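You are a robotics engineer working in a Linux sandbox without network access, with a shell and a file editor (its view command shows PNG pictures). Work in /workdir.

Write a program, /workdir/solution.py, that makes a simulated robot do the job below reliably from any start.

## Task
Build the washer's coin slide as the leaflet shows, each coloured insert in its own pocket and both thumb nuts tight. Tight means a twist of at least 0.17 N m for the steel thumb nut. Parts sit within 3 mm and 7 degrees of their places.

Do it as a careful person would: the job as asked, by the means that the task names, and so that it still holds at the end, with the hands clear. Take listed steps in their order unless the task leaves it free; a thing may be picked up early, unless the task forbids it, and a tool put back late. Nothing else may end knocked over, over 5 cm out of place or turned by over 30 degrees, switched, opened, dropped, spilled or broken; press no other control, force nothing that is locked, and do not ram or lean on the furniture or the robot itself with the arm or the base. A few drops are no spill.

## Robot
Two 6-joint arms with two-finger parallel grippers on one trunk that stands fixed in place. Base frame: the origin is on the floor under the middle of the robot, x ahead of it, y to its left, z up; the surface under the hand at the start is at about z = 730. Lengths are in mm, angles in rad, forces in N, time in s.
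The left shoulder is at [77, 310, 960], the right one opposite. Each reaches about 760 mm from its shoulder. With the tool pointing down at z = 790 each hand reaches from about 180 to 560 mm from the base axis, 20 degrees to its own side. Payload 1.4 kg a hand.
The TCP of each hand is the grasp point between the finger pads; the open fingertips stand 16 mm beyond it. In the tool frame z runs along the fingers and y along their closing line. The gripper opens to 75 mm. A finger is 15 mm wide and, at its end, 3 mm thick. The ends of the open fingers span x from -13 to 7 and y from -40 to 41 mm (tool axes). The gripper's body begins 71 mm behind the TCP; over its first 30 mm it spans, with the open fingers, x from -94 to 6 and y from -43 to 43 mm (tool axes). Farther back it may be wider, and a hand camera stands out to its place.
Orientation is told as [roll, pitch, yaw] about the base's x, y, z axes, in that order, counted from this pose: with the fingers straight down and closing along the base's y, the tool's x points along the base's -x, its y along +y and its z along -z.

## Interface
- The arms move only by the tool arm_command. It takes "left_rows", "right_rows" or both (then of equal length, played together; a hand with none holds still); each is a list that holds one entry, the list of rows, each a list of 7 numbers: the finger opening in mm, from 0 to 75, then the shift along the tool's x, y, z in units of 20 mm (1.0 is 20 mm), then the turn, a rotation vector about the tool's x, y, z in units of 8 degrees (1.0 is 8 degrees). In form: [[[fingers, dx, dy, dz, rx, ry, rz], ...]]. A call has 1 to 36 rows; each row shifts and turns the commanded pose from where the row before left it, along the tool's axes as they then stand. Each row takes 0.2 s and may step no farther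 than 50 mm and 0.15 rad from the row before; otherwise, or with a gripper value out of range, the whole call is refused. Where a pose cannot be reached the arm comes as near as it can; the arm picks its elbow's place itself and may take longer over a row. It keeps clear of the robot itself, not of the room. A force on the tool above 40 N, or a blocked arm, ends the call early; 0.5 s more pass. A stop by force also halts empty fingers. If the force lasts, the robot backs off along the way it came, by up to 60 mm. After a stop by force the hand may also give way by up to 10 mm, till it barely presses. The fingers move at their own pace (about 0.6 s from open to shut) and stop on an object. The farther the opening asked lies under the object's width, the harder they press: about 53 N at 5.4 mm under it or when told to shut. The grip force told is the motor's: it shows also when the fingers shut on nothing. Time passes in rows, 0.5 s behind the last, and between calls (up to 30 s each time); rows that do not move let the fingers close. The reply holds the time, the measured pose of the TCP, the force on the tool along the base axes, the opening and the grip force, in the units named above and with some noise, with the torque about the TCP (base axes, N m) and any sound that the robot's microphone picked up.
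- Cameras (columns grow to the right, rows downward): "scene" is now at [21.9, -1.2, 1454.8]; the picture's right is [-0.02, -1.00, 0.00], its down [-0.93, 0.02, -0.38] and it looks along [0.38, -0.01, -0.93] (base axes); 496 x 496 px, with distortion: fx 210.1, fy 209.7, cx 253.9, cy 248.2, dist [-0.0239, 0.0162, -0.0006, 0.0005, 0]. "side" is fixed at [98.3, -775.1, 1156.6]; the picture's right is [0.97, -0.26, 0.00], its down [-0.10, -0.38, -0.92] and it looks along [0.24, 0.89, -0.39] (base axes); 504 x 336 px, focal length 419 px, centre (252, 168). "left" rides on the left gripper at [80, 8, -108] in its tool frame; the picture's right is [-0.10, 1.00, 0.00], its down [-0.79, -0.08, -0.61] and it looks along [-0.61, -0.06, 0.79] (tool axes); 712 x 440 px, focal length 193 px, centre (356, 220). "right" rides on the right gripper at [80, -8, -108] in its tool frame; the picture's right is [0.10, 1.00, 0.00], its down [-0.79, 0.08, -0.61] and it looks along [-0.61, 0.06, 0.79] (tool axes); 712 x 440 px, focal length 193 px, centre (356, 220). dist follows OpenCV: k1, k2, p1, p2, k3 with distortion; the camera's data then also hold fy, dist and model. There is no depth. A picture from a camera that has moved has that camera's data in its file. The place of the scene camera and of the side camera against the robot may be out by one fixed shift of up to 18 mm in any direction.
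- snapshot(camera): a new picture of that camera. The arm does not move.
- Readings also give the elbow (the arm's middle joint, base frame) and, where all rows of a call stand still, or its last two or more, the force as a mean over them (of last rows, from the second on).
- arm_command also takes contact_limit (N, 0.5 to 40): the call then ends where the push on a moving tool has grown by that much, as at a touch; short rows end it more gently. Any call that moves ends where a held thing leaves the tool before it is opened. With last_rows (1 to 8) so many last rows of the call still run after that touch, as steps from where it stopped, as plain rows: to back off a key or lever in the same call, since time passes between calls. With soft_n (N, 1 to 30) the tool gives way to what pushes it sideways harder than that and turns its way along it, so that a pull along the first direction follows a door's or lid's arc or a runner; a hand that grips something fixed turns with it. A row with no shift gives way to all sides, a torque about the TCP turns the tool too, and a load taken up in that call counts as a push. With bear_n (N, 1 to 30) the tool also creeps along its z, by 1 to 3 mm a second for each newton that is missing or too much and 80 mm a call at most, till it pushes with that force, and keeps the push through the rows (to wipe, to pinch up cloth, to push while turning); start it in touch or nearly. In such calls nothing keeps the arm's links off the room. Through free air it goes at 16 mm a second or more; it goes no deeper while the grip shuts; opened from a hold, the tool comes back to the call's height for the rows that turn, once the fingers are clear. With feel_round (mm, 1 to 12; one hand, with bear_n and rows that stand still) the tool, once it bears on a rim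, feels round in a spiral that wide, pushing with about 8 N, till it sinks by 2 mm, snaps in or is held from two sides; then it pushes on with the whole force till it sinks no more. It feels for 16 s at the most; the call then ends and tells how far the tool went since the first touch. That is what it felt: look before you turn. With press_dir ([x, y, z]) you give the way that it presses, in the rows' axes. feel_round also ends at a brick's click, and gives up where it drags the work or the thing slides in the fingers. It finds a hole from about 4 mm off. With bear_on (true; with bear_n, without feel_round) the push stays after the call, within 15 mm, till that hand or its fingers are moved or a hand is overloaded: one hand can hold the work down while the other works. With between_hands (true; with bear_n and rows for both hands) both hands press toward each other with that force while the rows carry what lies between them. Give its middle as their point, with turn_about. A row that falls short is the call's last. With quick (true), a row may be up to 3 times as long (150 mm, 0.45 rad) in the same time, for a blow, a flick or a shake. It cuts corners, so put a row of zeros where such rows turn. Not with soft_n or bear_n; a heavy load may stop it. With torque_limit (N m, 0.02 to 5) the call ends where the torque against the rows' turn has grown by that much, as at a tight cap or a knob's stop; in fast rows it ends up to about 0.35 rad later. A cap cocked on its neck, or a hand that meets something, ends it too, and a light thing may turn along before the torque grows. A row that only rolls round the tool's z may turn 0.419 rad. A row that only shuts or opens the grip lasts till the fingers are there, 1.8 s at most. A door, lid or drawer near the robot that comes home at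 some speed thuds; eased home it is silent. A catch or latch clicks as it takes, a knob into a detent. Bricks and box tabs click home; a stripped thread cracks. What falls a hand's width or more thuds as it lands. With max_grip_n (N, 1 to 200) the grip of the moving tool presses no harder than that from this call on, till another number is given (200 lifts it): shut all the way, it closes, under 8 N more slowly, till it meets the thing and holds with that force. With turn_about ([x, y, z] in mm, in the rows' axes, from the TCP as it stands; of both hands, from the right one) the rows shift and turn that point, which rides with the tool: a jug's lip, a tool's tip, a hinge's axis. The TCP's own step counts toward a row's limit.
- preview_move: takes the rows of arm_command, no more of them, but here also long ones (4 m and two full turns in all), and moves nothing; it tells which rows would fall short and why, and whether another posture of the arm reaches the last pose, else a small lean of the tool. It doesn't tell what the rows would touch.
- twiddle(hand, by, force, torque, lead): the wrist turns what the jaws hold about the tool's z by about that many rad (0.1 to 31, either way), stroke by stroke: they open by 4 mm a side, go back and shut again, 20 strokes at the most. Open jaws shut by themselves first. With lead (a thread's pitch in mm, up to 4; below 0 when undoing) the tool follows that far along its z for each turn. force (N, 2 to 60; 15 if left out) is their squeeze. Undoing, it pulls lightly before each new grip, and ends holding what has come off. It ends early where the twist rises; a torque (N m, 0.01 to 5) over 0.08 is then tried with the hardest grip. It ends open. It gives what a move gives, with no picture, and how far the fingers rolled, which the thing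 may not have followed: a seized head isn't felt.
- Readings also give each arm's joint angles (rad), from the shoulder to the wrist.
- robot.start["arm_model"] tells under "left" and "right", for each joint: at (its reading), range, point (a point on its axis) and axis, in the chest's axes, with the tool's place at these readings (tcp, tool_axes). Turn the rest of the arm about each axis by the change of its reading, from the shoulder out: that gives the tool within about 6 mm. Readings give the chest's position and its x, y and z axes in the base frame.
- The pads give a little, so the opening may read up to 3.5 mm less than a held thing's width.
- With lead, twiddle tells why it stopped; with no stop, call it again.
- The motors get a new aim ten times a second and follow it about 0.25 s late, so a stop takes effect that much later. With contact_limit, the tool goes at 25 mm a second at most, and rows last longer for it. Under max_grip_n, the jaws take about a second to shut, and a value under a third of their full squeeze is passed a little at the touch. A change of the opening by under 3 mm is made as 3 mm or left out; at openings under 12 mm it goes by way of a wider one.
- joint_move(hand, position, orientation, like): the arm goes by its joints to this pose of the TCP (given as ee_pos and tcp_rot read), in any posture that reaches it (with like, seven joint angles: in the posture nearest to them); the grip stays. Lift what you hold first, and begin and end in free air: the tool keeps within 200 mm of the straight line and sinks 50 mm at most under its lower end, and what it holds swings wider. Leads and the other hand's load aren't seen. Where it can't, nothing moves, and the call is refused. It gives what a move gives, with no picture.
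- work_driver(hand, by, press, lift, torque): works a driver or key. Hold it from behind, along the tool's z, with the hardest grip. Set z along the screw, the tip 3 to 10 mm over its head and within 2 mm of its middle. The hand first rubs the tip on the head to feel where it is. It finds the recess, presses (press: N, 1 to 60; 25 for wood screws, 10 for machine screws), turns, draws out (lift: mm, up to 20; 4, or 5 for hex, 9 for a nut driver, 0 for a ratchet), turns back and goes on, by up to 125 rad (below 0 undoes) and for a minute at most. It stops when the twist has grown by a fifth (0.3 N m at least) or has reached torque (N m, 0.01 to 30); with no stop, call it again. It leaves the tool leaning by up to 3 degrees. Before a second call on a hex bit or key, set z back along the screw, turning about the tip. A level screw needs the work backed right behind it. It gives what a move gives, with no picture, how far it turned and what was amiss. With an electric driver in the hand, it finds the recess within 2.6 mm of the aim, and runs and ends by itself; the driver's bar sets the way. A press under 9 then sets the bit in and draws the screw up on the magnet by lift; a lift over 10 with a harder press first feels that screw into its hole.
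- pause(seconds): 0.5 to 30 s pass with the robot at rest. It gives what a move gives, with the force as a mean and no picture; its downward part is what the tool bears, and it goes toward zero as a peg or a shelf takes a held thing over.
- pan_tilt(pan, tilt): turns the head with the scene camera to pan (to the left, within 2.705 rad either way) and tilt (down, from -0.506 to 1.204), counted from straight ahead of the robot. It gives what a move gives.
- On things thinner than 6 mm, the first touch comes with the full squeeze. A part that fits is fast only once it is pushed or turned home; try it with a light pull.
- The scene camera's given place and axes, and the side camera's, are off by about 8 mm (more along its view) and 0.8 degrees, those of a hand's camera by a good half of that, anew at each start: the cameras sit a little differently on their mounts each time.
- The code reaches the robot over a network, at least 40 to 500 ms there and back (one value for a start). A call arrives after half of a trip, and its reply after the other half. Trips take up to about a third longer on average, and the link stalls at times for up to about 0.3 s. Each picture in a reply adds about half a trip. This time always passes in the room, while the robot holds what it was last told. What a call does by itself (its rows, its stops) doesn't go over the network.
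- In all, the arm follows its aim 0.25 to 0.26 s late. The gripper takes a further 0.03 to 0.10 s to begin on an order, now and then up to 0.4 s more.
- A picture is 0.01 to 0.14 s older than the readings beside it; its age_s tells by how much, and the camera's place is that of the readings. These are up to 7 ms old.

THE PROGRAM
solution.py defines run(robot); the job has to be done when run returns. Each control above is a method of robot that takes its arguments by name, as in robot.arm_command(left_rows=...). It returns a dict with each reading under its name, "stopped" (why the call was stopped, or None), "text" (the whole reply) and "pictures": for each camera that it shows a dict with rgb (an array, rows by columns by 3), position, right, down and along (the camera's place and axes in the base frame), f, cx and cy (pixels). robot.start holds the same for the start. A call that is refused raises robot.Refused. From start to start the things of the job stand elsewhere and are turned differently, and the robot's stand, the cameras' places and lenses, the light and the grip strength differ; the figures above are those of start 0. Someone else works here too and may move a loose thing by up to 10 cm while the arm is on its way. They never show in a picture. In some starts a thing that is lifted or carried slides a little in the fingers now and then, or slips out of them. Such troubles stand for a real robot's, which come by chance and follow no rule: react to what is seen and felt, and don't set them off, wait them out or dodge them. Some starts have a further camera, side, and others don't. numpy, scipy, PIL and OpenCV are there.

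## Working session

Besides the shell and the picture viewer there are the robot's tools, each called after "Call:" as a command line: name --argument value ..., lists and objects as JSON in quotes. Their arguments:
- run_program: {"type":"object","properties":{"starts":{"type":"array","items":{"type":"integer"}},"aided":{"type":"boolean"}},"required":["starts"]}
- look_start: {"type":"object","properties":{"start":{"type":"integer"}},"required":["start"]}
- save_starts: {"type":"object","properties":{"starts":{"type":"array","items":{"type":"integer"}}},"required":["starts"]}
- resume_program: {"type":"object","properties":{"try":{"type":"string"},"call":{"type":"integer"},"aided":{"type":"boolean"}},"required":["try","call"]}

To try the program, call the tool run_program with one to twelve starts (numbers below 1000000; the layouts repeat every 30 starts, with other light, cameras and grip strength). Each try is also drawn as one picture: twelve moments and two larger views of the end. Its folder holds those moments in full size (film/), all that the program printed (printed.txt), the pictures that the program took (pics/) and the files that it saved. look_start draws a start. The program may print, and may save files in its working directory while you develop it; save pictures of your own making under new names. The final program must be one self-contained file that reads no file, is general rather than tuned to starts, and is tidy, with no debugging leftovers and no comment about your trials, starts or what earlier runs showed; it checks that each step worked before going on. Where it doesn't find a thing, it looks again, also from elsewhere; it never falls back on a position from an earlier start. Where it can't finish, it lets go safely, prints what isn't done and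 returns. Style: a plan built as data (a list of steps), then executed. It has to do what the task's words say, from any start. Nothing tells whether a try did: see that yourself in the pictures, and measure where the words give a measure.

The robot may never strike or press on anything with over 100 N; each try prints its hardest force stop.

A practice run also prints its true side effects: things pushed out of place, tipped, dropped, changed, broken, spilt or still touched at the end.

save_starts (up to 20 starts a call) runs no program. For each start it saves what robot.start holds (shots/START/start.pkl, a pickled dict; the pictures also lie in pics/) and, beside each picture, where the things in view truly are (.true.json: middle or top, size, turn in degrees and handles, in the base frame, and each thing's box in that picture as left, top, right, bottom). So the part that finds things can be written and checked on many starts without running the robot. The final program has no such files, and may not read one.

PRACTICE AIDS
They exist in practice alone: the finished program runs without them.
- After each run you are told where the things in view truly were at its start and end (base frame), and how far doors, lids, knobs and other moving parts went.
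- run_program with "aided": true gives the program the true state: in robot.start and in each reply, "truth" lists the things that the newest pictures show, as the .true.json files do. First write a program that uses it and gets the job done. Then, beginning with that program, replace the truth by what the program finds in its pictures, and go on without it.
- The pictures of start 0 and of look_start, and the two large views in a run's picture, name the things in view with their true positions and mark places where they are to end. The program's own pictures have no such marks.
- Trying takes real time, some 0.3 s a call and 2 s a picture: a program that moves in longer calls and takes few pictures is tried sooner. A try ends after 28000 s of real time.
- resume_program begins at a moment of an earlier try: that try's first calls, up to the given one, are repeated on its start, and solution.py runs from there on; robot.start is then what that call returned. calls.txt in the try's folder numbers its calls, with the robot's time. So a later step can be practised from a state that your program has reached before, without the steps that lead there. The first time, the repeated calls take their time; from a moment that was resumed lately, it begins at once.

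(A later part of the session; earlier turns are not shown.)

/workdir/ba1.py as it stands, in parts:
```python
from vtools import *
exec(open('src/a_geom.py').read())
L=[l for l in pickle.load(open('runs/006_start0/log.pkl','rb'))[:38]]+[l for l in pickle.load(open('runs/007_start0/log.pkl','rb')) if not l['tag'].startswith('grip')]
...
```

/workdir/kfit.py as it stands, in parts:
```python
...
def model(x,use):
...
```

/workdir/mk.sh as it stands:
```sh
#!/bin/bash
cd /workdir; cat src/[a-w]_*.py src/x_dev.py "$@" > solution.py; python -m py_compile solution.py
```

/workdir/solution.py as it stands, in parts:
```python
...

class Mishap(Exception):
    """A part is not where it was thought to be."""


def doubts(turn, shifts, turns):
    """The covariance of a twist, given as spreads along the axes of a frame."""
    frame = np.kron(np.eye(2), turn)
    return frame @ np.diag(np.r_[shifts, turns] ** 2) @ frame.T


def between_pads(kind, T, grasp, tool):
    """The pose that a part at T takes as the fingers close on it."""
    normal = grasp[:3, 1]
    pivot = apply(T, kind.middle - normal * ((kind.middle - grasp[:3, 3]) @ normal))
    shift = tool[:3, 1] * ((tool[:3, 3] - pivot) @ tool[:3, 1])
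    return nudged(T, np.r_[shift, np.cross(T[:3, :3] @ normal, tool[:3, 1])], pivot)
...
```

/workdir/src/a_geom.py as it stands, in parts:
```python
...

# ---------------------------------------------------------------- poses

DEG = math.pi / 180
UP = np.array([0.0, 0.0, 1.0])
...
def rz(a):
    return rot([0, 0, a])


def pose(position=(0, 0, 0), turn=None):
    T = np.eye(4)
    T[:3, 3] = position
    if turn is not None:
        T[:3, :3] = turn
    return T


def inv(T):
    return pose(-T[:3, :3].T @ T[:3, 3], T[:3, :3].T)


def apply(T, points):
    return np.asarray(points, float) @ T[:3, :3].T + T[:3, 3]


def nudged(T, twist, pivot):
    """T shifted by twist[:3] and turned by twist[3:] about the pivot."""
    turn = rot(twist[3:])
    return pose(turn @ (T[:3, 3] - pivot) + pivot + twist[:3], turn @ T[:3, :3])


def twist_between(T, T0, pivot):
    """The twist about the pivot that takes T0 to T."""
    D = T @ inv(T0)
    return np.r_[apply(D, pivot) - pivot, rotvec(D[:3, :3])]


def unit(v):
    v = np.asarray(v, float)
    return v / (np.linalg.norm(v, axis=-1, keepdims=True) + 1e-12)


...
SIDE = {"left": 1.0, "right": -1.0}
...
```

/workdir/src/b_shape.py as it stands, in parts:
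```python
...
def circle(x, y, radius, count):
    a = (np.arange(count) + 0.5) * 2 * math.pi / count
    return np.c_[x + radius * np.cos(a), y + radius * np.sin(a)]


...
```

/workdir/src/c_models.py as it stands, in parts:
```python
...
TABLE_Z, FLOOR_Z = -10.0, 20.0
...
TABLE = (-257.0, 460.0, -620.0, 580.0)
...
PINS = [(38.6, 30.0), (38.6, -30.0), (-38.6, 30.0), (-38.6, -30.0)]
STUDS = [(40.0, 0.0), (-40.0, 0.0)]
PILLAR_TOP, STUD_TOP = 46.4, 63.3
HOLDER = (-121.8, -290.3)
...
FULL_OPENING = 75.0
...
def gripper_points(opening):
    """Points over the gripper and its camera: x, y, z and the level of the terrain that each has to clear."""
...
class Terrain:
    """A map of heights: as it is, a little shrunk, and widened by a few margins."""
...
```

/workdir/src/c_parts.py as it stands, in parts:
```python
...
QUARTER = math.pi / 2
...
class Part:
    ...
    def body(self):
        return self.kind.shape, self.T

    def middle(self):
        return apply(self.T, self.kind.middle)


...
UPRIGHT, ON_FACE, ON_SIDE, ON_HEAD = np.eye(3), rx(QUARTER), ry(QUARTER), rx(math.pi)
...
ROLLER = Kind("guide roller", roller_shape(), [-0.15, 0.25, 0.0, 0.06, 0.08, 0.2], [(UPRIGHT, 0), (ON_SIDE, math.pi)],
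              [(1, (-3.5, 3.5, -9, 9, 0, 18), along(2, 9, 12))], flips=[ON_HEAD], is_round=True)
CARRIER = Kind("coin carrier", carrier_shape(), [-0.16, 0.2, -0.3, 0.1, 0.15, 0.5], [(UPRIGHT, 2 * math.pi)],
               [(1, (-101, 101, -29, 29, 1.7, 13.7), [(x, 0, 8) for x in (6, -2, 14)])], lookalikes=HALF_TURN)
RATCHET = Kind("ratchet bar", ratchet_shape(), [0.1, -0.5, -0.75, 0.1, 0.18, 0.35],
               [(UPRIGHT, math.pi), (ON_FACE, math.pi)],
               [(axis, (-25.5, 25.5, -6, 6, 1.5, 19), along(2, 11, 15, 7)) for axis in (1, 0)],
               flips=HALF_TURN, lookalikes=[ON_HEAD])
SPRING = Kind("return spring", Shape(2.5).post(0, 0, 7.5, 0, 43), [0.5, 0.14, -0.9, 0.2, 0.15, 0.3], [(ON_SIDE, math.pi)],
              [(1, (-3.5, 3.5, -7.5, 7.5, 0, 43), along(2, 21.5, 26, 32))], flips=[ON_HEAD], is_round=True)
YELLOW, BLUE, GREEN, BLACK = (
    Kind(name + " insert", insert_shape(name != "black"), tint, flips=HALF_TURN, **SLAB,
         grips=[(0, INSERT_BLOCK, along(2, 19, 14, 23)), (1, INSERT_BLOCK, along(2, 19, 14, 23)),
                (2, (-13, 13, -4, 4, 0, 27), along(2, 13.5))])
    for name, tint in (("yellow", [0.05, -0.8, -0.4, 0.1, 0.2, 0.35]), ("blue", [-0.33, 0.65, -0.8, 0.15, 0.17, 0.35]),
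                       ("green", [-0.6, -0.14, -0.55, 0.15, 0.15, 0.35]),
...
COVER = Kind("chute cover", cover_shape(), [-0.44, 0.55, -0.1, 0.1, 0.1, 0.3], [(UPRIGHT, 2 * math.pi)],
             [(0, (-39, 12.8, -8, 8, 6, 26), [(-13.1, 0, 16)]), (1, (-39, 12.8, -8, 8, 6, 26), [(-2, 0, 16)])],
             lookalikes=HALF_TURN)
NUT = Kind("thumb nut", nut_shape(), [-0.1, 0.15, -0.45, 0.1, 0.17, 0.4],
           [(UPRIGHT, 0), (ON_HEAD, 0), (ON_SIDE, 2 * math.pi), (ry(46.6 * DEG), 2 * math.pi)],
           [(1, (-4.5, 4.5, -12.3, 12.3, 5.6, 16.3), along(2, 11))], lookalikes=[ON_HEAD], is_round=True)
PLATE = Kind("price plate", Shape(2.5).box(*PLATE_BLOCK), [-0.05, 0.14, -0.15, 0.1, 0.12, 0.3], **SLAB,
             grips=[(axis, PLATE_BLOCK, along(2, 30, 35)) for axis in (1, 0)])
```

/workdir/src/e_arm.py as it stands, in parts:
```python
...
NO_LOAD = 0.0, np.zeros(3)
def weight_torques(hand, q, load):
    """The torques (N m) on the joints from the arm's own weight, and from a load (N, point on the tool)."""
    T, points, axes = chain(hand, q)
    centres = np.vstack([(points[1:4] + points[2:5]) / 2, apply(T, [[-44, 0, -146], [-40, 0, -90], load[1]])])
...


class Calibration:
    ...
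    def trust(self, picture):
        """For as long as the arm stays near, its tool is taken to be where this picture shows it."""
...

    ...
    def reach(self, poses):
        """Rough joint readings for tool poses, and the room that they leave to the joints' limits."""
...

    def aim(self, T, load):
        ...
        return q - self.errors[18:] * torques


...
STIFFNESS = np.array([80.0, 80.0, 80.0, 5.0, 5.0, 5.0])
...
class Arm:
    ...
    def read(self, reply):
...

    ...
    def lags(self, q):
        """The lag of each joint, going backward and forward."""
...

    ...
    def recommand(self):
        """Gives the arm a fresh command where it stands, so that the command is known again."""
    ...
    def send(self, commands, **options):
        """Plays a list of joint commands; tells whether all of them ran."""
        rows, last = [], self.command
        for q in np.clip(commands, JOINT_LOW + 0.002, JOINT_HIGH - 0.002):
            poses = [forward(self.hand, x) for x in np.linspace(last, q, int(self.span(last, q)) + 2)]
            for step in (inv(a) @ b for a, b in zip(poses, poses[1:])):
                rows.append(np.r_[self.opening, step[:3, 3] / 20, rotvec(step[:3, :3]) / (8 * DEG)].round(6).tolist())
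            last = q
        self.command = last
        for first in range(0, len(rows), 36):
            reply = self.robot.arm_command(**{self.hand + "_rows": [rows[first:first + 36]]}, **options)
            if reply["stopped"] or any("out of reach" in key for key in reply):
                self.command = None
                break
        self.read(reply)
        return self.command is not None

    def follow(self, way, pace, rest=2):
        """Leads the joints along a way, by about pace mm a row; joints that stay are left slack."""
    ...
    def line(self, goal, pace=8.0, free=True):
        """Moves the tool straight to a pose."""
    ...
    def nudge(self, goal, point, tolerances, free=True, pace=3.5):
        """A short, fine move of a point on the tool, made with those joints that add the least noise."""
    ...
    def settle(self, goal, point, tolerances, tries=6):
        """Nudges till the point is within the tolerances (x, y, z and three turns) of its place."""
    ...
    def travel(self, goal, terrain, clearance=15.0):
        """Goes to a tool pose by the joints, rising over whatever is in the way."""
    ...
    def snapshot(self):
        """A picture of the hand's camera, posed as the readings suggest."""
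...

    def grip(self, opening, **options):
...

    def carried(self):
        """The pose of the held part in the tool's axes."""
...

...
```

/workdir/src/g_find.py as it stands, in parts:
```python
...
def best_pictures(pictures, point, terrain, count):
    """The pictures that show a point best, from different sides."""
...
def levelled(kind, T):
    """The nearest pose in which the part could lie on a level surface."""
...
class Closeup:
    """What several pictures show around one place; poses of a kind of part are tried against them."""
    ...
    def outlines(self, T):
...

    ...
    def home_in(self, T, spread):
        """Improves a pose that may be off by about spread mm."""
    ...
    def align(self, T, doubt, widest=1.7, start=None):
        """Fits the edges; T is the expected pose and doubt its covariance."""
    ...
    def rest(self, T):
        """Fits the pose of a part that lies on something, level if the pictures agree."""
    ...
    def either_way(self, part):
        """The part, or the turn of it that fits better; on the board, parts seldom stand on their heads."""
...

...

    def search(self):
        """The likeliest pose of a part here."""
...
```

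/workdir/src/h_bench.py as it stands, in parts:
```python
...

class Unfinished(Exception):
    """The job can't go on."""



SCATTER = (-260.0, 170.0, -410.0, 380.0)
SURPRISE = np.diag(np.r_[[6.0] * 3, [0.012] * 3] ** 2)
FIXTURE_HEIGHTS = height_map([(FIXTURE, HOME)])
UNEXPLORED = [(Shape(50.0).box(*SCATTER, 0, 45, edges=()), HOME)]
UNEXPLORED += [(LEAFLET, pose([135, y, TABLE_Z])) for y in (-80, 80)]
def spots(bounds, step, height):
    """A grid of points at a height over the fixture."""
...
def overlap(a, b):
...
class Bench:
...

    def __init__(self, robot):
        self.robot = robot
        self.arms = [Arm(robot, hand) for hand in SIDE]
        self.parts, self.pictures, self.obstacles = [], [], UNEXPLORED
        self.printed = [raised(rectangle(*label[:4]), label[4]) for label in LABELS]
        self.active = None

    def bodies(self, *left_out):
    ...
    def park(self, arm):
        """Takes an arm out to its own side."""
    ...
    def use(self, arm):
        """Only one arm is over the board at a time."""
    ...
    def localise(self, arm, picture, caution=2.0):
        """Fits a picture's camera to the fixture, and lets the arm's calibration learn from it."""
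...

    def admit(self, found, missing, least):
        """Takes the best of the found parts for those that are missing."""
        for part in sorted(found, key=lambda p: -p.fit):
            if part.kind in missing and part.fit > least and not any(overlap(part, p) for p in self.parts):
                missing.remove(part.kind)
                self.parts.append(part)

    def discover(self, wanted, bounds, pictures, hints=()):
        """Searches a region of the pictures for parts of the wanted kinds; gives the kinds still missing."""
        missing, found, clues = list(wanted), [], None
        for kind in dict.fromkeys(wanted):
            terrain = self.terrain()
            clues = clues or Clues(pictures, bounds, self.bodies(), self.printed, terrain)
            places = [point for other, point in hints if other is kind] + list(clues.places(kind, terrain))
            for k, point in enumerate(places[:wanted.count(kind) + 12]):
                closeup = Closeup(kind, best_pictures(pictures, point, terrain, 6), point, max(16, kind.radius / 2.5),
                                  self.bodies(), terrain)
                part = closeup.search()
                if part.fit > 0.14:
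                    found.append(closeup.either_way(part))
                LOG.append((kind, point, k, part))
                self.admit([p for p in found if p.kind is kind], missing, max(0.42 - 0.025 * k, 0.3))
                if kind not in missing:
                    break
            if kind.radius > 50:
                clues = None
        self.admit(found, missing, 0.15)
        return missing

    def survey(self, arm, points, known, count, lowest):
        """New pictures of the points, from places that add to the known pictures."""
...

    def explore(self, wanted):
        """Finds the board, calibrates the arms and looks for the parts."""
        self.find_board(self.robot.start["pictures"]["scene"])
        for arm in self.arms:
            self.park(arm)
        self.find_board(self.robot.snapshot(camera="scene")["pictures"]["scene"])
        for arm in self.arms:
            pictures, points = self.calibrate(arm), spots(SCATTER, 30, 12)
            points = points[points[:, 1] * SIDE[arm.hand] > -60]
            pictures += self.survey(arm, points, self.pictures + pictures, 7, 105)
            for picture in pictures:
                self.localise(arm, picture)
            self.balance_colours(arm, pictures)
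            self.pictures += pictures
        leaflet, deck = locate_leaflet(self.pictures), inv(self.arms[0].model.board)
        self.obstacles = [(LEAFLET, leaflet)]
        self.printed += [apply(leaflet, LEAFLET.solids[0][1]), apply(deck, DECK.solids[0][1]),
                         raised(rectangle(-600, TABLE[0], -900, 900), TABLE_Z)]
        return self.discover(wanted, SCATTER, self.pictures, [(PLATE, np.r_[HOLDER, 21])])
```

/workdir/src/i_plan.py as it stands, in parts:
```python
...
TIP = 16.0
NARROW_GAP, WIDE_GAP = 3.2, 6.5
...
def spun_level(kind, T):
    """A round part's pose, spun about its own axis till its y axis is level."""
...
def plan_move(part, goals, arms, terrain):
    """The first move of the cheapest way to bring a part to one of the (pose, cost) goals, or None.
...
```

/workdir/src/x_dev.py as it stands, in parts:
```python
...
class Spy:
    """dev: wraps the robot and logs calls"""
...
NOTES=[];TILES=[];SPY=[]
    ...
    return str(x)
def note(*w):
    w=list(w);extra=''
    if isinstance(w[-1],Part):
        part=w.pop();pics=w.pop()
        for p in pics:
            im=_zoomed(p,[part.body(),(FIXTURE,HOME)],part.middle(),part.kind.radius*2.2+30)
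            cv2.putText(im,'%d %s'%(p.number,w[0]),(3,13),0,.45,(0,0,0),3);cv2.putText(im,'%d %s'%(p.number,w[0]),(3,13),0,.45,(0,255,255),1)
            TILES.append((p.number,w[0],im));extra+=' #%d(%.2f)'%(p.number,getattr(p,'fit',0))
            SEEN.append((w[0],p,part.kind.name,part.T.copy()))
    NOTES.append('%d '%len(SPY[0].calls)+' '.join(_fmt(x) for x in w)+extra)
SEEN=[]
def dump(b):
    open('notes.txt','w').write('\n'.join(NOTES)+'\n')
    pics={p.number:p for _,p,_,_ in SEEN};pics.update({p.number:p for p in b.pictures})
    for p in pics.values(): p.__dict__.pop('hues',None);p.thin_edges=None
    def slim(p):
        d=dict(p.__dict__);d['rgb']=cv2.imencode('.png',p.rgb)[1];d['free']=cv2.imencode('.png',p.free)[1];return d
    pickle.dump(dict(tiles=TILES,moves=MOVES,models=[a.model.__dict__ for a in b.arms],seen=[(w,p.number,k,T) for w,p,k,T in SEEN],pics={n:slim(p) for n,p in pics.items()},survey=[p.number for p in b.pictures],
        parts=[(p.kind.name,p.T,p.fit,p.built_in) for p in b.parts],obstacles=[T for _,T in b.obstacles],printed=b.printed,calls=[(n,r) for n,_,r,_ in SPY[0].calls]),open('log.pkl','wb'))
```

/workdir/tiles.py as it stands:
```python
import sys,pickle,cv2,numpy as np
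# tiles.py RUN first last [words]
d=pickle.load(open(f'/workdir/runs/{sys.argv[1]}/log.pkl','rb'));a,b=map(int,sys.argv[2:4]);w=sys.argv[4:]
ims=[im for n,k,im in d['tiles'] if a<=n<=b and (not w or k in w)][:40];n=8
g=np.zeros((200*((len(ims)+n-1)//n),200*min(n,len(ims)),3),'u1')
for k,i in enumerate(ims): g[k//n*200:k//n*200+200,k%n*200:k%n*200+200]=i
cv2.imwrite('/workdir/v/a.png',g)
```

```bash
cd /workdir && python - <<'E'
import re
s=open('src/h_bench.py').read()
s=s.replace('''class Unfinished(Exception):
    """The job can't go on."""



''','')
s=s.replace('''    def __init__(self, robot):
        self.robot = robot
        self.arms''','''    def __init__(self, robot, wanted):
        self.robot, self.wanted = robot, wanted
        self.arms''')
s=s.replace('''    def admit(self, found, missing, least):
        """Takes the best of the found parts for those that are missing."""
        for part in sorted(found, key=lambda p: -p.fit):
            if part.kind in missing and part.fit > least and not any(overlap(part, p) for p in self.parts):
                missing.remove(part.kind)
                self.parts.append(part)

    def discover(self, wanted, bounds, pictures, hints=()):
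        """Searches a region of the pictures for parts of the wanted kinds; gives the kinds still missing."""
        missing, found, clues = list(wanted), [], None
''','''    def missing(self):
        missing = list(self.wanted)
        for part in self.parts:
            missing.remove(part.kind)
        return missing

    def admit(self, found, least):
        """Takes the best of the found parts for those that are missing."""
        for part in sorted(found, key=lambda p: -p.fit):
            if part.kind in self.missing() and part.fit > least and not any(overlap(part, p) for p in self.parts):
                self.parts.append(part)

    def discover(self, bounds, pictures, hints=()):
        """Searches a region of the pictures for the parts that are missing."""
        wanted, found, clues = self.missing(), [], None
''')
s=s.replace("if p.kind is kind], missing, max(","if p.kind is kind], max(").replace("if kind not in missing:","if kind not in self.missing():")
s=s.replace('''        self.admit(found, missing, 0.15)
        return missing
''','''        self.admit(found, 0.15)
''')
s=s.replace("def explore(self, wanted):","def explore(self):").replace("        return self.discover(wanted, SCATTER, self.pictures,","        self.discover(SCATTER, self.pictures,")
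s+='''
    def audit(self, pictures):
        """Forgets the loose parts that new pictures show to be gone."""
        for part in [p for p in self.parts if p.resting and not p.built_in]:
            near = [p for p in pictures if np.linalg.norm(p.pose[:3, 3] - part.middle()) < 240]
            closeup = Closeup(part.kind, best_pictures(near, part.middle(), BARE, 4), part.middle(), 8,
                              self.bodies(part), BARE)
            if sum(outline.share for outline in closeup.outlines(part.T)) > 0.8:
                if closeup.align(part.T, doubts(np.eye(3), [1] * 3, [1 / part.kind.radius] * 3)).fit < 0.35 * part.fit:
                    note("gone", part.kind.name, part.middle())
                    self.parts.remove(part)

    def search_region(self, bounds):
        """Looks at a region afresh, for the parts that are missing."""
        points, pictures = spots(bounds, 25, 12), []
        sides = apply(self.arms[0].model.board, points)[:, 1]
        for arm in sorted(self.arms, key=lambda arm: arm is not self.active):
            own = points[sides * SIDE[arm.hand] > -60]
            if (sides * SIDE[arm.hand] > 0).mean() > 0.25:
                pictures += self.survey(arm, own, pictures, 3 + len(own) // 60, 95)
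        self.audit(pictures)
        self.discover(bounds, pictures)
        note("searched", np.array(bounds), [k.name for k in self.missing()])
'''
s=s.replace("UNEXPLORED = [(Shape","BARE = Terrain(FIXTURE_HEIGHTS)\nUNEXPLORED = [(Shape")
open('src/h_bench.py','w').write(s)

s=open('src/a_geom.py').read()
s=s.replace('''def unit(v):''','''def doubts(turn, shifts, turns):
    """The covariance of a twist, given as spreads along the axes of a frame."""
    frame = np.kron(np.eye(2), turn)
    return frame @ np.diag(np.r_[shifts, turns] ** 2) @ frame.T


def unit(v):''')
s=s.replace('''# ---------------------------------------------------------------- poses
''','''
class Mishap(Exception):
    """A part is not where it was thought to be."""


class Unfinished(Exception):
    """The job can't go on."""


def note(*words):
    pass


# ---------------------------------------------------------------- poses
''')
open('src/a_geom.py','w').write(s)

s=open('src/e_arm.py').read()
s=s.replace('''        self.read(reply)
        return self.command is not None
''','''        width = self.width
        self.read(reply)
        if self.held and self.width < width - 2:
            raise Mishap("the %s slipped" % self.held.kind.name)
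        return self.command is not None
''')
open('src/e_arm.py','w').write(s)
E
cat > src/j_work.py <<'E'


# ---------------------------------------------------------------- handling parts

GRIP_FORCE = 35


def between_pads(kind, T, grasp, tool):
    """The pose that a part at T takes as the fingers close on it."""
    normal = grasp[:3, 1]
    pivot = apply(T, kind.middle - normal * ((kind.middle - grasp[:3, 3]) @ normal))
    shift = tool[:3, 1] * ((tool[:3, 3] - pivot) @ tool[:3, 1])
    return nudged(T, np.r_[shift, np.cross(T[:3, :3] @ normal, tool[:3, 1])], pivot)


def surroundings(point, reach):
    x, y = point[:2]
    return max(x - reach, TABLE[0] - 5), x + reach, y - reach, y + reach


class Builder(Bench):
    """Picks parts up and puts them down, with the hand's camera watching each stage."""

    def look(self, arm):
        picture = arm.snapshot()
        self.localise(arm, picture)
        arm.model.trust(picture)
        return picture

    def closeup(self, part, pictures, colour_weight=0.0, terrain=BARE):
        """Colour counts for little here, as the gripper's shadow falls on the part."""
        return Closeup(part.kind, pictures, part.middle(), 14, self.bodies(part), terrain, colour_weight)

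    def inspect(self, part):
        """Looks at a part from near by and from several sides."""
        point, kind = part.middle(), part.kind
        arm = self.arms[int(apply(self.arms[0].model.board, point)[1] < 0)]
        points = point + np.array([[x, y, 4] for x, y in circle(0, 0, 0.6 * kind.radius, 4)])
        self.parts.remove(part)
        self.obstacles.append(part.body())
        pictures = self.survey(arm, points, [], 3, 20 + 0.8 * kind.radius + max(point[2], 10))
        self.obstacles.pop()
        closeup = self.closeup(part, pictures, 0.1, self.terrain())
        found = max(closeup.rest(closeup.home_in(part.T, 2.0)), closeup.search(), key=lambda p: p.fit)
        found = closeup.either_way(found)
        note("inspect", kind.name, part.fit, found.fit, found.middle() - part.middle(), part.T[2, :3], found.T[2, :3], pictures, found)
        if found.fit < 0.17:
            raise Mishap("the %s is not there" % kind.name)
        found.inspected = True
        self.parts.append(found)
        return found

    def refit(self, part, picture, spread):
        """Brings a resting part's pose in line with a new picture."""
        closeup = self.closeup(part, [picture])
        doubt = part.doubt + doubts(np.eye(3), [spread, spread, 0.3 * spread], np.array([0.2, 0.2, 0.7]) * spread / part.kind.radius)
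        found = closeup.align(part.T, doubt, 1.7 * spread)
        note("refit", part.kind.name, found.fit, found.middle() - part.middle(), [picture], found)
        if found.fit < 0.14:
            raise Mishap("the %s is not there" % part.kind.name)
        part.T, part.doubt = found.T, found.doubt

    def pick(self, part, move):
        arm, kind, gap = move.arm, part.kind, move.gaps[0]
        self.use(arm)
        arm.recommand()
        arm.opening = min(move.width + 2 * gap, FULL_OPENING)
        terrain, tool = self.terrain(), part.T @ move.grasp
        rise = max(terrain.depth(tool[None], gripper_points(round(arm.opening)), 2)[0], 0) + 7
        arm.travel(pose((rise + 8) * UP) @ tool, terrain, 7)
        across = np.abs(tool[:3, 1])
        tolerances = np.r_[1.3 + across[:2] * (gap - NARROW_GAP) / 4, 2.5, 0.03, 0.03, 0.03]
        self.refit(part, self.look(arm), 1.5)
        note("over", arm.miss(pose((rise + 8) * UP) @ part.T @ move.grasp, TIP * UP))
        arm.line(pose(rise * UP) @ part.T @ move.grasp)
        arm.settle(pose(rise * UP) @ part.T @ move.grasp, TIP * UP, tolerances, 3)
        arm.line(pose(UP) @ part.T @ move.grasp, 6.0)
        tolerances[2] = 1.3
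        for _ in range(4):
            self.refit(part, self.look(arm), 0.7)
            note("at", arm.miss(part.T @ move.grasp, TIP * UP))
            if np.abs(arm.miss(part.T @ move.grasp, TIP * UP) / tolerances).max() < 1.3:
                break
            arm.settle(part.T @ move.grasp, TIP * UP, tolerances, 2)
        arm.grip(0, max_grip_n=GRIP_FORCE)
        note("width", arm.width, move.width, arm.reply[arm.hand + "_grip_force"])
        if not -3.5 < arm.width - move.width < 2:
            raise Mishap("the fingers missed the " + kind.name)
        part.resting, arm.held = False, part
        part.in_view = inv(arm.tool() @ arm.model.mount) @ between_pads(kind, part.T, move.grasp, arm.tool())
        picture = self.look(arm)
        part.T = between_pads(kind, part.T, move.grasp, arm.tool())
        level = np.array([UP, arm.tool()[:3, 1], np.cross(UP, arm.tool()[:3, 1])]).T
        found = self.closeup(part, [picture]).align(part.T, doubts(level, [0.3, 0.4, 1.2], [0.006, 0.02, 0.006]))
        note("closed", found.fit, (found.middle() - part.middle()) @ level, twist_between(found.T, part.T, part.middle())[3:] @ level, [picture], found)
        part.in_view = inv(picture.pose) @ found.T
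        arm.load = kind.weight, apply(arm.carried(), kind.middle)
        goal = pose((rise + 12) * UP) @ arm.tool()
        arm.line(goal, 9.0, False)
        note("lifted", arm.miss(goal, TIP * UP), arm.strain() / np.abs(weight_torques(arm.hand, arm.q, (1.0, arm.load[1]))[1] + 1e-3))

    def check_hold(self, arm, picture):
        """Sees whether the held part still sits in the fingers as it did."""
        part, axes = arm.held, arm.tool()[:3, :3]
        part.T = picture.pose @ part.in_view
        closeup = self.closeup(part, [picture])
        steady = closeup.align(part.T, doubts(axes, [0.15, 0.1, 0.15], [0.002, 0.004, 0.002]), 1.2)
        loose = closeup.align(part.T, doubts(axes, [2, 0.3, 2], [0.006, 0.08, 0.006]), 2.4)
        note("hold", steady.fit, loose.fit, (loose.middle() - part.middle()) @ axes, twist_between(loose.T, part.T, part.middle())[3:] @ axes, [picture], steady)
        if loose.fit > 1.25 * steady.fit + 0.03:
            part.T, part.in_view = loose.T, inv(picture.pose) @ loose.T

    def insert(self, part, move, step):
        """Carries the held part to where it is to be let go of."""
        arm, kind = move.arm, part.kind
        terrain = self.terrain()
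        seat, entry = (move.target, 0.0)
        if move.final:
            goal = step.goal(self.parts)
            seat = pose((apply(goal, kind.middle)[2] - apply(move.target, kind.middle)[2]) * UP) @ move.target
            entry = step.entry
        depth = move.target[2, 3] - seat[2, 3]
        lowest = kind.middle + seat[2, :3] * (apply(seat, kind.points)[:, 2].min() - apply(seat, kind.middle)[2])

        def tool(height):
            return pose(height * UP) @ seat @ inv(arm.carried())

        def miss(height):
            return arm.miss(tool(height), apply(arm.carried(), lowest))

        arm.travel(tool(entry + 25), terrain, 7 + kind.radius / 8)
        self.check_hold(arm, self.look(arm))
        note("arrive", miss(entry + 25))
        arm.line(tool(entry + 6), 6.0)
        tolerances = np.r_[0.5, 0.5, 1.5, 0.02, 0.02, min(0.02, 0.8 / kind.radius)] * (1 if move.final else 3)
        for attempt in range(6):
            for _ in range(5):
                self.check_hold(arm, self.look(arm))
                note("hover", miss(entry + 4))
                if np.abs(miss(entry + 4) / tolerances).max() < 1.3:
                    break
                arm.settle(tool(entry + 4), apply(arm.carried(), lowest), tolerances, 3)
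            arm.nudge(tool(max(entry - 7, depth - 1.5)), apply(arm.carried(), lowest), tolerances, False)
            self.check_hold(arm, self.look(arm))
            note("down", miss(entry))
            if miss(entry)[2] > min(3, entry - depth - 1):
                break
            arm.nudge(tool(entry + 4), apply(arm.carried(), lowest), tolerances, False)
        if entry - 7 > depth or kind.weight:
            arm.load = NO_LOAD
            arm.line(tool(depth - 1), 5.0, False)
            self.check_hold(arm, self.look(arm))
            note("seated", miss(depth))
        return seat

    def let_go(self, arm, opening):
        """Opens the fingers and lifts them clear."""
        arm.held, arm.load = None, NO_LOAD
        arm.grip(min(opening, FULL_OPENING))
        rise = max(self.terrain().depth(arm.tool()[None], arm.points(), 1)[0], 5) + 15
        arm.line(pose(rise * UP) @ arm.tool(), 8.0, False)

    def put(self, part, move, step):
        seat = self.insert(part, move, step)
        part.resting, part.T = True, seat
        if move.final and step.torque:
            self.screw(part, move, step)
        part.doubt = doubts(np.eye(3), [1, 1, 1.5], [0.02] * 3)
        self.let_go(self.active, move.width + 2 * move.gaps[1])
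        self.refit(part, self.look(self.active), 1.0)
        note("placed", twist_between(part.T, seat, part.middle()))

    def recover(self, part, arm):
        """Frees the hand after a mishap and finds the part again."""
        place = part.middle()
        if arm.held:
            place = arm.tool()[:3, 3]
        self.let_go(arm, max(arm.opening, arm.width + 2 * NARROW_GAP))
        if part in self.parts:
            self.parts.remove(part)
        self.search_region(surroundings(place, 115 + part.kind.radius))

    def choose(self, kind):
        """The loose part of a kind that is easiest to take."""
        for tries_left in (2, 1, 0):
            loose = [part for part in self.parts if part.kind is kind and not part.built_in]
            if loose:
                return min(loose, key=lambda p: -abs(p.T[2, 2]) - p.fit)
            if tries_left:
                self.search_region(SCATTER)
        raise Unfinished("no loose %s is to be seen" % kind.name)

    def carry_out(self, step):
        for _ in range(7):
            part = self.choose(step.kind)
            try:
                if not part.inspected and (part.fit < 0.33 or part.T[2, 2] < 0.99 and part.kind.lookalikes):
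                    part = self.inspect(part)
                move = plan_move(part, step.goals(self.parts), self.arms, self.terrain(part))
                if move is None:
                    raise Unfinished("no way to take the " + step.kind.name)
                note("MOVE", part.kind.name, move.arm.hand, part.middle(), move.final, move.cost, move.width, (part.T @ move.grasp)[2, :3], (move.target @ move.grasp)[2, :3])
                self.pick(part, move)
                self.put(part, move, step)
            except Mishap as mishap:
                note("MISHAP", mishap)
                self.recover(part, self.active)
                continue
            if move.final:
                part.built_in = True
                return
        raise Unfinished("the %s would not go to its place" % step.kind.name)

    def swing(self, arm, centre, angle, sink, pace):
        """Turns the tool clockwise about an upright axis."""
        start = arm.tool()
        shares = np.linspace(0, 1, int(abs(angle) / 0.1) + 2)[1:]
        way = [nudged(start, -s * np.r_[0, 0, sink, 0, 0, angle], centre) for s in shares]
        arm.follow([arm.model.aim(T, arm.load) for T in way], pace)
        return arm.miss(way[-1], apply(inv(way[-1]), centre))
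E
cat > src/k_steps.py <<'E'


# ---------------------------------------------------------------- the job, as the leaflet shows it

class Step:
    """A part and its place, in the work frame or on a part built in before.

    It meets its seat when it is entry mm above it, and may be let go of up to drop mm above.
    With a torque (N m), it is then screwed down."""

    def __init__(self, kind, place, entry, drop, turn=UPRIGHT, on=None, torque=0.0):
        self.kind, self.entry, self.drop, self.on, self.torque = kind, entry, drop, on, torque
        self.place = pose(place, turn)

    def goal(self, parts):
        for part in parts:
            if part.built_in and part.kind is self.on:
                return levelled(part.kind, part.T) @ self.place
        return self.place

    def goals(self, parts):
        return [(pose(height * UP) @ spun_level(self.kind, self.goal(parts)), height / 8)
                for height in np.linspace(0, self.drop, 4 if self.drop else 1)]


POCKET_FLOOR = 3.7
POCKETS = [(7, 19, BLACK), (53, 19, YELLOW), (7, 0, BLUE), (53, 0, GREEN), (7, -19, YELLOW), (53, -19, BLACK)]
PLAN = [Step(ROLLER, (x, y, FLOOR_Z), 25, 15) for x, y in PINS]
PLAN += [Step(CARRIER, (0, -56.5, FLOOR_Z), 18, 5.5, rz(-QUARTER)),
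         Step(RATCHET, (-41, 0, POCKET_FLOOR), 10, 4, on=CARRIER)]
PLAN += [Step(SPRING, (x, 69 + 21.5, FLOOR_Z + 7.5), 13, 3, ON_FACE) for x in (19.1, -19.1)]
PLAN += [Step(kind, (x, y, POCKET_FLOOR), 10, 4, on=CARRIER) for x, y, kind in POCKETS]
PLAN += [Step(COVER, (0, 26, PILLAR_TOP), 17, 0, rz(-QUARTER))]
PLAN += [Step(NUT, (x, y, STUD_TOP - 1), 1, 0, torque=0.17) for x, y in STUDS]
PLAN += [Step(PLATE, (-13.1, 0, 6), 20, 8, on=COVER)]
E
cat >> src/e_arm.py <<'E'

    def strain(self):
        """The torques (N m) with which the joints push, friction included."""
        return STIFFNESS * (self.command - self.reading - self.lags(self.q).mean(0)) if self.command is not None else np.zeros(6)
E
python - <<'E'
s=open('/workdir/src/x_dev.py').read()
s=s.replace('''            SEEN.append((w[0],p,part.kind.name,part.T.copy()))
''','''            SEEN.append((w[0],p,part.kind.name,part.T.copy()))
        extra+=_truth(part)
''')
s=s.replace('SEEN=[]\n','''SEEN=[]
_NAMES={'yellow coin insert':'yellow insert','black blank insert':'black insert','blue coin insert':'blue insert','green coin insert':'green insert'}
def _frame():
    th=SPY[0].start.get('truth')
    if not th: return None
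    p=[t for t in th if t['name']=='price plate'][0];R=rz((p['yaw']+90)*DEG)
    return pose(np.r_[p['centre'][:2],740]-R@[*HOLDER,0],R)
def _truth(part):
    B=_frame()
    if B is None: return ''
    c=[(np.linalg.norm(apply(inv(B),t['centre'])-part.middle()),k,t) for k,t in enumerate(SPY[0].truth) if _NAMES.get(t['name'],t['name'])==part.kind.name]
    if not c: return ''
    t=min(c)[2];return ' T'+'[%.0f %.0f %.1f]'%tuple(apply(inv(B),t['centre'])-part.middle())+' tilt%s'%t['tilt']
''')
s=s.replace("    NOTES.append('%d '","    _add('%d '")
s=s.replace("def note(*w):","def _add(t):\n    NOTES.append(t);open('notes.txt','a').write(t+'\\n')\ndef note(*w):")
s=s.replace("    open('notes.txt','w').write('\\n'.join(NOTES)+'\\n')\n","")
s=s.replace("d['rgb']=cv2.imencode('.png',p.rgb)[1]","d['rgb']=cv2.imencode('.jpg',p.rgb,[1,96,cv2.IMWRITE_JPEG_SAMPLING_FACTOR,cv2.IMWRITE_JPEG_SAMPLING_FACTOR_444])[1]")
s=s.replace("TILES.append((p.number,w[0],im))","TILES.append((p.number,w[0],cv2.imencode('.jpg',im,[1,92])[1]))")
open('/workdir/src/x_dev.py','w').write(s)
s=open('/workdir/tiles.py').read()
s=s.replace("ims=[im for","ims=[cv2.imdecode(im,1) for")
open('/workdir/tiles.py','w').write(s)
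E
cat > exp_a.py <<'E'

WANT=[COVER,CARRIER,PLATE,BLUE,GREEN,SPRING,SPRING,YELLOW,YELLOW,RATCHET,BLACK,BLACK]+[ROLLER]*4+[NUT,NUT]
def nutlook(self,arm,part,word):
    picture=self.look(arm)
    c=self.closeup(part,[picture])
    best=max((c.align(pose(dz*UP)@part.T,doubts(np.eye(3),[.3,.3,1],[.01]*3),1.2) for dz in (1.5,0,-1.5,-3)),key=lambda p:p.fit)
    part.T=pose([*part.T[:2,3],best.T[2,3]],part.T[:3,:3])
    note(word,best.fit,best.T[:3,3]-np.r_[part.T[:2,3],60],'tip',apply(arm.tool(),TIP*UP)-np.r_[part.T[:2,3],65],[picture],best)
def screw(self,part,move,step):
    arm=move.arm;c=part.middle();arm.held=None
    nutlook(self,arm,part,'nut0')
    if c[0]>0:
        T0=arm.tool()
        ang=np.arange(-36,37)*5*DEG
        ok=arm.model.reach(np.array([nudged(T0,np.r_[0,0,0,0,0,-a],c) for a in ang]))[1]>0.1
        hi=36;lo=36
        while hi<72 and ok[hi+1]: hi+=1
        while lo>0 and ok[lo-1]: lo-=1
        note('range',ang[lo]/DEG,ang[hi]/DEG)
        note('swing',self.swing(arm,c,ang[hi],2,14),arm.strain())
        nutlook(self,arm,part,'nut1')
        rel=inv(part.T)@T0;span=min(ang[hi]-ang[lo],math.pi)
        for k in range(16):
            arm.grip(40)
            self.swing(arm,c,-span,0,44)
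            goal=nudged(part.T@rel,np.r_[0,0,0,0,0,span-ang[hi]],c)
            arm.settle(goal,TIP*UP,np.r_[1.5,1.5,1.2,.03,.03,.1],2)
            arm.grip(0)
            note('swing',span/DEG,arm.width,self.swing(arm,c,span,1,40),arm.strain(),arm.reply['text'][-150:] if 'sound' in arm.reply['text'] else '')
            nutlook(self,arm,part,'nut')
    else:
        for k in range(6):
            r=self.robot.twiddle(hand=arm.hand,by=12.5,force=15,lead=1.5,torque=0.3);print(r['text'][-420:]);arm.command=None;arm.read(r)
            nutlook(self,arm,part,'twid')
Builder.screw=screw
def run(robot):
    import traceback
    robot=Spy(robot);SPY.append(robot);t0=time.process_time();t1=time.time()
    b=Builder(robot,WANT)
    try:
        b.explore()
        note('missing',[k.name for k in b.missing()])
        plan=PLAN[14:] if abs(b.arms[0].model.board[0,3]-457)<25 else PLAN[:15]+PLAN[17:]
        for step in plan:
            try: b.carry_out(step)
            except Unfinished as e: note('UNFINISHED',e);print(e)
        b.park(b.active)
    except Exception: note(traceback.format_exc()[-600:]);print(NOTES[-1])
    dump(b)
    print('cpu',round(time.process_time()-t0),'real',round(time.time()-t1))
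E
./mk.sh exp_a.py
```

```text
(no output)
```

Call:
run_program --starts '[2,12,14]' --aided true

```text
start 2: the program ran to its end; ended at 912 s after 308 calls; force stops 0; side effects: none; picture: runs/020_start2/film.png
truly, at the start (base frame, mm): coin carrier middle [293.0, -71.0, 765.0], turned 84.0 degrees; guide roller middle [565.0, 207.0, 749.0], turned -70.0 degrees; guide roller middle [470.0, 143.0, 749.0], turned -52.0 degrees; guide roller middle [542.0, 253.0, 749.0], turned 51.0 degrees; guide roller middle [502.0, 276.0, 749.0], turned -141.0 degrees; return spring middle [415.0, 270.0, 748.0], turned 81.0 degrees; return spring middle [502.0, 203.0, 748.0], turned 26.0 degrees; ratchet bar middle [476.0, -275.0, 750.0], turned -14.0 degrees; yellow coin insert middle [542.0, -292.0, 753.0], turned 65.0 degrees; black blank insert middle [561.0, -50.0, 753.0], turned -169.0 degrees; blue coin insert middle [229.0, -291.0, 753.0], turned -166.0 degrees; green coin insert middle [546.0, -198.0, 753.0], turned 15.0 degrees; black blank insert middle [247.0, -334.0, 753.0], turned -85.0 degrees; yellow coin insert middle [363.0, -340.0, 753.0], turned -132.0 degrees; chute cover middle [302.0, 164.0, 761.0], turned 108.0 degrees; price plate middle [335.0, -308.0, 761.0], turned -90.0 degrees
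truly, at the end (base frame, mm): coin carrier middle [294.0, -71.0, 765.0], turned 84.0 degrees; guide roller middle [565.0, 207.0, 749.0], turned -70.0 degrees; guide roller middle [471.0, 143.0, 749.0], turned -52.0 degrees; guide roller middle [542.0, 253.0, 749.0], turned 51.0 degrees; guide roller middle [502.0, 276.0, 749.0], turned -141.0 degrees; return spring middle [415.0, 270.0, 748.0], turned 81.0 degrees; return spring middle [502.0, 203.0, 748.0], turned 26.0 degrees; ratchet bar middle [476.0, -275.0, 750.0], turned -14.0 degrees; yellow coin insert middle [542.0, -292.0, 753.0], turned 65.0 degrees; black blank insert middle [561.0, -50.0, 753.0], turned -169.0 degrees; blue coin insert middle [229.0, -291.0, 753.0], turned -166.0 degrees; green coin insert middle [546.0, -198.0, 753.0], turned 15.0 degrees; black blank insert middle [248.0, -334.0, 753.0], turned -85.0 degrees; yellow coin insert middle [364.0, -340.0, 753.0], turned -132.0 degrees; chute cover middle [460.0, 8.0, 799.0], turned -90.0 degrees; price plate middle [460.0, 21.0, 817.0], turned 90.0 degrees
0.0, 0.0], [0.0, 1.0, 0.0], [0.0, 0.0, 1.0]]
head pan, tilt: [-0.164, 1.04]
fingers rolled: 3.368
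strokes: 5
stopped: the arm has no room for the strokes
STOP 262 twiddle the arm has no room for the strokes []
force: [3.0, 2.6, 0.5]
right_ft_torque: [0.06, -0.06, 0.01]
right_gripper_width: 24.3
right_grip_force: 10.6
right_joint angles: [0.559, 0.803, 0.0, 1.391, 0.983, 1.524, 2.044]
right_elbow: [238.0, -189.0, 1143.0]
chest position: [0.2, 0.0, 959.8]
chest axes: [[1.0, 0.0, 0.0], [0.0, 1.0, 0.0], [0.0, 0.0, 1.0]]
head pan, tilt: [-0.164, 1.04]
fingers rolled: 0.052
strokes: 3
stopped: the arm has no room for the strokes
force: [-0.4, 1.0, 4.6]
right_mean force: [-1.07, 0.58, 4.32]
right_ft_torque: [-0.11, -0.12, -0.02]
right_gripper_width: 74.6
right_grip_force: 0.0
right_joint angles: [0.557, 0.806, 0.0, 1.386, 1.0, 1.506, 2.044]
right_elbow: [238.9, -189.1, 1143.1]
chest position: [0.1, 0.0, 959.8]
chest axes: [[1.0, 0.0, 0.0001], [0.0, 1.0, 0.0], [-0.0001, 0.0, 1.0]]
head pan, tilt: [-0.164, 1.04]
fingers rolled: 0.052
strokes: 3
STOP 266 twiddle the arm has no room for the strokes []
 [5.1, 1.8, -0.4]
right_ft_torque: [0.07, -0.13, 0.12]
right_gripper_width: 24.3
right_grip_force: 14.0
right_joint angles: [0.56, 0.833, 0.0, 1.34, 1.018, 1.501, 2.004]
right_elbow: [242.0, -185.9, 1138.0]
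chest position: [0.1, 0.0, 959.8]
chest axes: [[1.0, 0.0, 0.0001], [0.0, 1.0, 0.0], [-0.0001, 0.0, 1.0]]
head pan, tilt: [-0.164, 1.04]
fingers rolled: 0.052
strokes: 3
stopped: the arm has no room for the strokes
STOP 268 twiddle the arm has no room for the strokes []
orce: [2.8, 1.3, 0.7]
right_ft_torque: [-0.06, -0.09, 0.05]
right_gripper_width: 24.2
right_grip_force: 11.0
right_joint angles: [0.559, 0.782, 0.0, 1.419, 0.949, 1.508, 2.046]
right_elbow: [235.0, -191.0, 1147.2]
chest position: [0.2, 0.0, 959.8]
chest axes: [[1.0, 0.0, 0.0], [0.0, 1.0, 0.0], [0.0, 0.0, 1.0]]
head pan, tilt: [-0.164, 1.04]
fingers rolled: 0.052
strokes: 3
stopped: the arm has no room for the strokes
STOP 270 twiddle the arm has no room for the strokes []
[6.2, 3.3, 0.1]
right_ft_torque: [0.03, -0.16, 0.03]
right_gripper_width: 24.0
right_grip_force: 14.5
right_joint angles: [0.565, 0.833, 0.0, 1.344, 0.991, 1.482, 1.943]
right_elbow: [242.0, -185.2, 1137.9]
chest position: [0.1, 0.0, 959.8]
chest axes: [[1.0, 0.0, 0.0001], [0.0, 1.0, 0.0], [-0.0001, 0.0, 1.0]]
head pan, tilt: [-0.164, 1.04]
fingers rolled: 0.052
strokes: 3
stopped: the arm has no room for the strokes
cpu 36 real 1987

start 12: the program ran to its end; ended at 691 s after 356 calls; force stops 0; side effects: none; picture: runs/020_start12/film.png
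truly, at the start (base frame, mm): coin carrier middle [238.0, 48.0, 765.0], turned -91.0 degrees; guide roller middle [499.0, 323.0, 749.0], turned 22.0 degrees; guide roller middle [328.0, 404.0, 739.0], turned -176.0 degrees; guide roller middle [483.0, 150.0, 749.0], turned 68.0 degrees; guide roller middle [509.0, 396.0, 739.0], turned -24.0 degrees; return spring middle [442.0, 368.0, 748.0], turned 34.0 degrees; return spring middle [361.0, 272.0, 748.0], turned 21.0 degrees; ratchet bar middle [248.0, -287.0, 748.0], turned -95.0 degrees; yellow coin insert middle [403.0, -301.0, 734.0], turned -7.0 degrees; black blank insert middle [407.0, 201.0, 753.0], turned -179.0 degrees; blue coin insert middle [229.0, -218.0, 753.0], turned -20.0 degrees; green coin insert middle [183.0, -263.0, 753.0], turned -148.0 degrees; black blank insert middle [498.0, 89.0, 753.0], turned 6.0 degrees; yellow coin insert middle [484.0, -135.0, 753.0], turned -167.0 degrees; chute cover middle [246.0, 268.0, 761.0], turned -91.0 degrees; price plate middle [267.0, -213.0, 761.0], turned -91.0 degrees
truly, at the end (base frame, mm): coin carrier middle [392.0, 19.0, 777.0], turned -91.0 degrees; guide roller middle [431.0, 45.0, 769.0], turned -140.0 degrees; guide roller middle [354.0, 46.0, 769.0], turned 103.0 degrees; guide roller middle [432.0, 105.0, 769.0], turned -149.0 degrees; guide roller middle [355.0, 106.0, 769.0], turned -166.0 degrees; return spring middle [375.0, 145.0, 768.0], turned -90.0 degrees; return spring middle [413.0, 143.0, 768.0], turned -90.0 degrees; ratchet bar middle [393.0, 60.0, 773.0], turned 89.0 degrees; yellow coin insert middle [403.0, -301.0, 734.0], turned -7.0 degrees; black blank insert middle [407.0, 201.0, 753.0], turned -179.0 degrees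; blue coin insert middle [392.0, 13.0, 776.0], turned 89.0 degrees; green coin insert middle [183.0, -263.0, 753.0], turned -148.0 degrees; black blank insert middle [411.0, 11.0, 776.0], turned -91.0 degrees; yellow coin insert middle [410.0, -34.0, 776.0], turned -91.0 degrees; chute cover middle [246.0, 268.0, 761.0], turned -91.0 degrees; price plate middle [267.0, -213.0, 761.0], turned -91.0 degrees
STOP 156 arm_command stopped in row 21 (left hand): the arm was blocked (arm near the robot's body); the commanded pose is now the measured one []
STOP 354 arm_command stopped in row 29 (right hand): the arm was blocked (arm near the robot's body); the commanded pose is now the measured one []
355        ~~~~~~~~~~~~~~~~~~~~~^^^^^^^^^^^^^^^^^^^^^^^^^^^^^^^^^^^^^^^^^^^^^^^^^^^^^^^^^^^^^^^^^^^^^^^^^
                                    like=np.insert(self.command, 2, 0).tolist()))
                                    ^^^^^^^^^^^^^^^^^^^^^^^^^^^^^^^^^^^^^^^^^^^^
  File "solution.py", line 2000, in g
    t=time.time(); r=f(**kw)
                     ~^^^^^^
           ~~~~~~~~~~~~^^
Refused: it found no way there; nothing moved

cpu 53 real 1158

start 14: the program ran to its end; ended at 586 s after 303 calls; force stops 0; side effects: none; picture: runs/020_start14/film.png
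truly, at the start (base frame, mm): coin carrier middle [373.0, 68.0, 765.0], turned -91.0 degrees; guide roller middle [369.0, 191.0, 749.0], turned -5.0 degrees; guide roller middle [287.0, 264.0, 739.0], turned 67.0 degrees; guide roller middle [629.0, 51.0, 749.0], turned -32.0 degrees; guide roller middle [585.0, 244.0, 749.0], turned -7.0 degrees; return spring middle [461.0, 349.0, 748.0], turned -110.0 degrees; return spring middle [523.0, 267.0, 748.0], turned 63.0 degrees; ratchet bar middle [338.0, -232.0, 750.0], turned 106.0 degrees; yellow coin insert middle [438.0, -224.0, 753.0], turned -32.0 degrees; black blank insert middle [430.0, -72.0, 753.0], turned 31.0 degrees; blue coin insert middle [391.0, -265.0, 743.0], turned 166.0 degrees; green coin insert middle [538.0, -246.0, 753.0], turned -73.0 degrees; black blank insert middle [626.0, 11.0, 753.0], turned -35.0 degrees; yellow coin insert middle [657.0, -207.0, 734.0], turned 78.0 degrees; chute cover middle [367.0, 319.0, 760.0], turned -92.0 degrees; price plate middle [403.0, -192.0, 761.0], turned -91.0 degrees
truly, at the end (base frame, mm): coin carrier middle [528.0, 40.0, 777.0], turned -91.0 degrees; guide roller middle [489.0, 67.0, 769.0], turned 176.0 degrees; guide roller middle [567.0, 126.0, 769.0], turned 159.0 degrees; guide roller middle [566.0, 66.0, 769.0], turned -12.0 degrees; guide roller middle [490.0, 127.0, 769.0], turned -92.0 degrees; return spring middle [461.0, 349.0, 748.0], turned -110.0 degrees; return spring middle [523.0, 267.0, 748.0], turned 63.0 degrees; ratchet bar middle [338.0, -232.0, 750.0], turned 106.0 degrees; yellow coin insert middle [438.0, -224.0, 753.0], turned -32.0 degrees; black blank insert middle [430.0, -72.0, 753.0], turned 31.0 degrees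; blue coin insert middle [391.0, -265.0, 743.0], turned 166.0 degrees; green coin insert middle [538.0, -246.0, 753.0], turned -73.0 degrees; black blank insert middle [626.0, 11.0, 753.0], turned -35.0 degrees; yellow coin insert middle [657.0, -207.0, 734.0], turned 78.0 degrees; chute cover middle [367.0, 319.0, 760.0], turned -92.0 degrees; price plate middle [401.0, -193.0, 761.0], turned -91.0 degrees
303 t.kind, best_pictures(near, part.middle(), BARE, 4), part.middle(), 8,
                                 ~~~~~~~~~~~~~^^^^^^^^^^^^^^^^^^^^^^^^^^^^^^
  File "solution.py", line 1258, in best_pictures
    while len(chosen) < count and sharpness.max() > 0:
                                  ~~~~~~~~~~~~~^^
    return umr_maximum(a, axis, None, out, keepdims, initial, where)
ValueError: zero-size array to reduction operation maximum which has no identity

cpu 47 real 906
```

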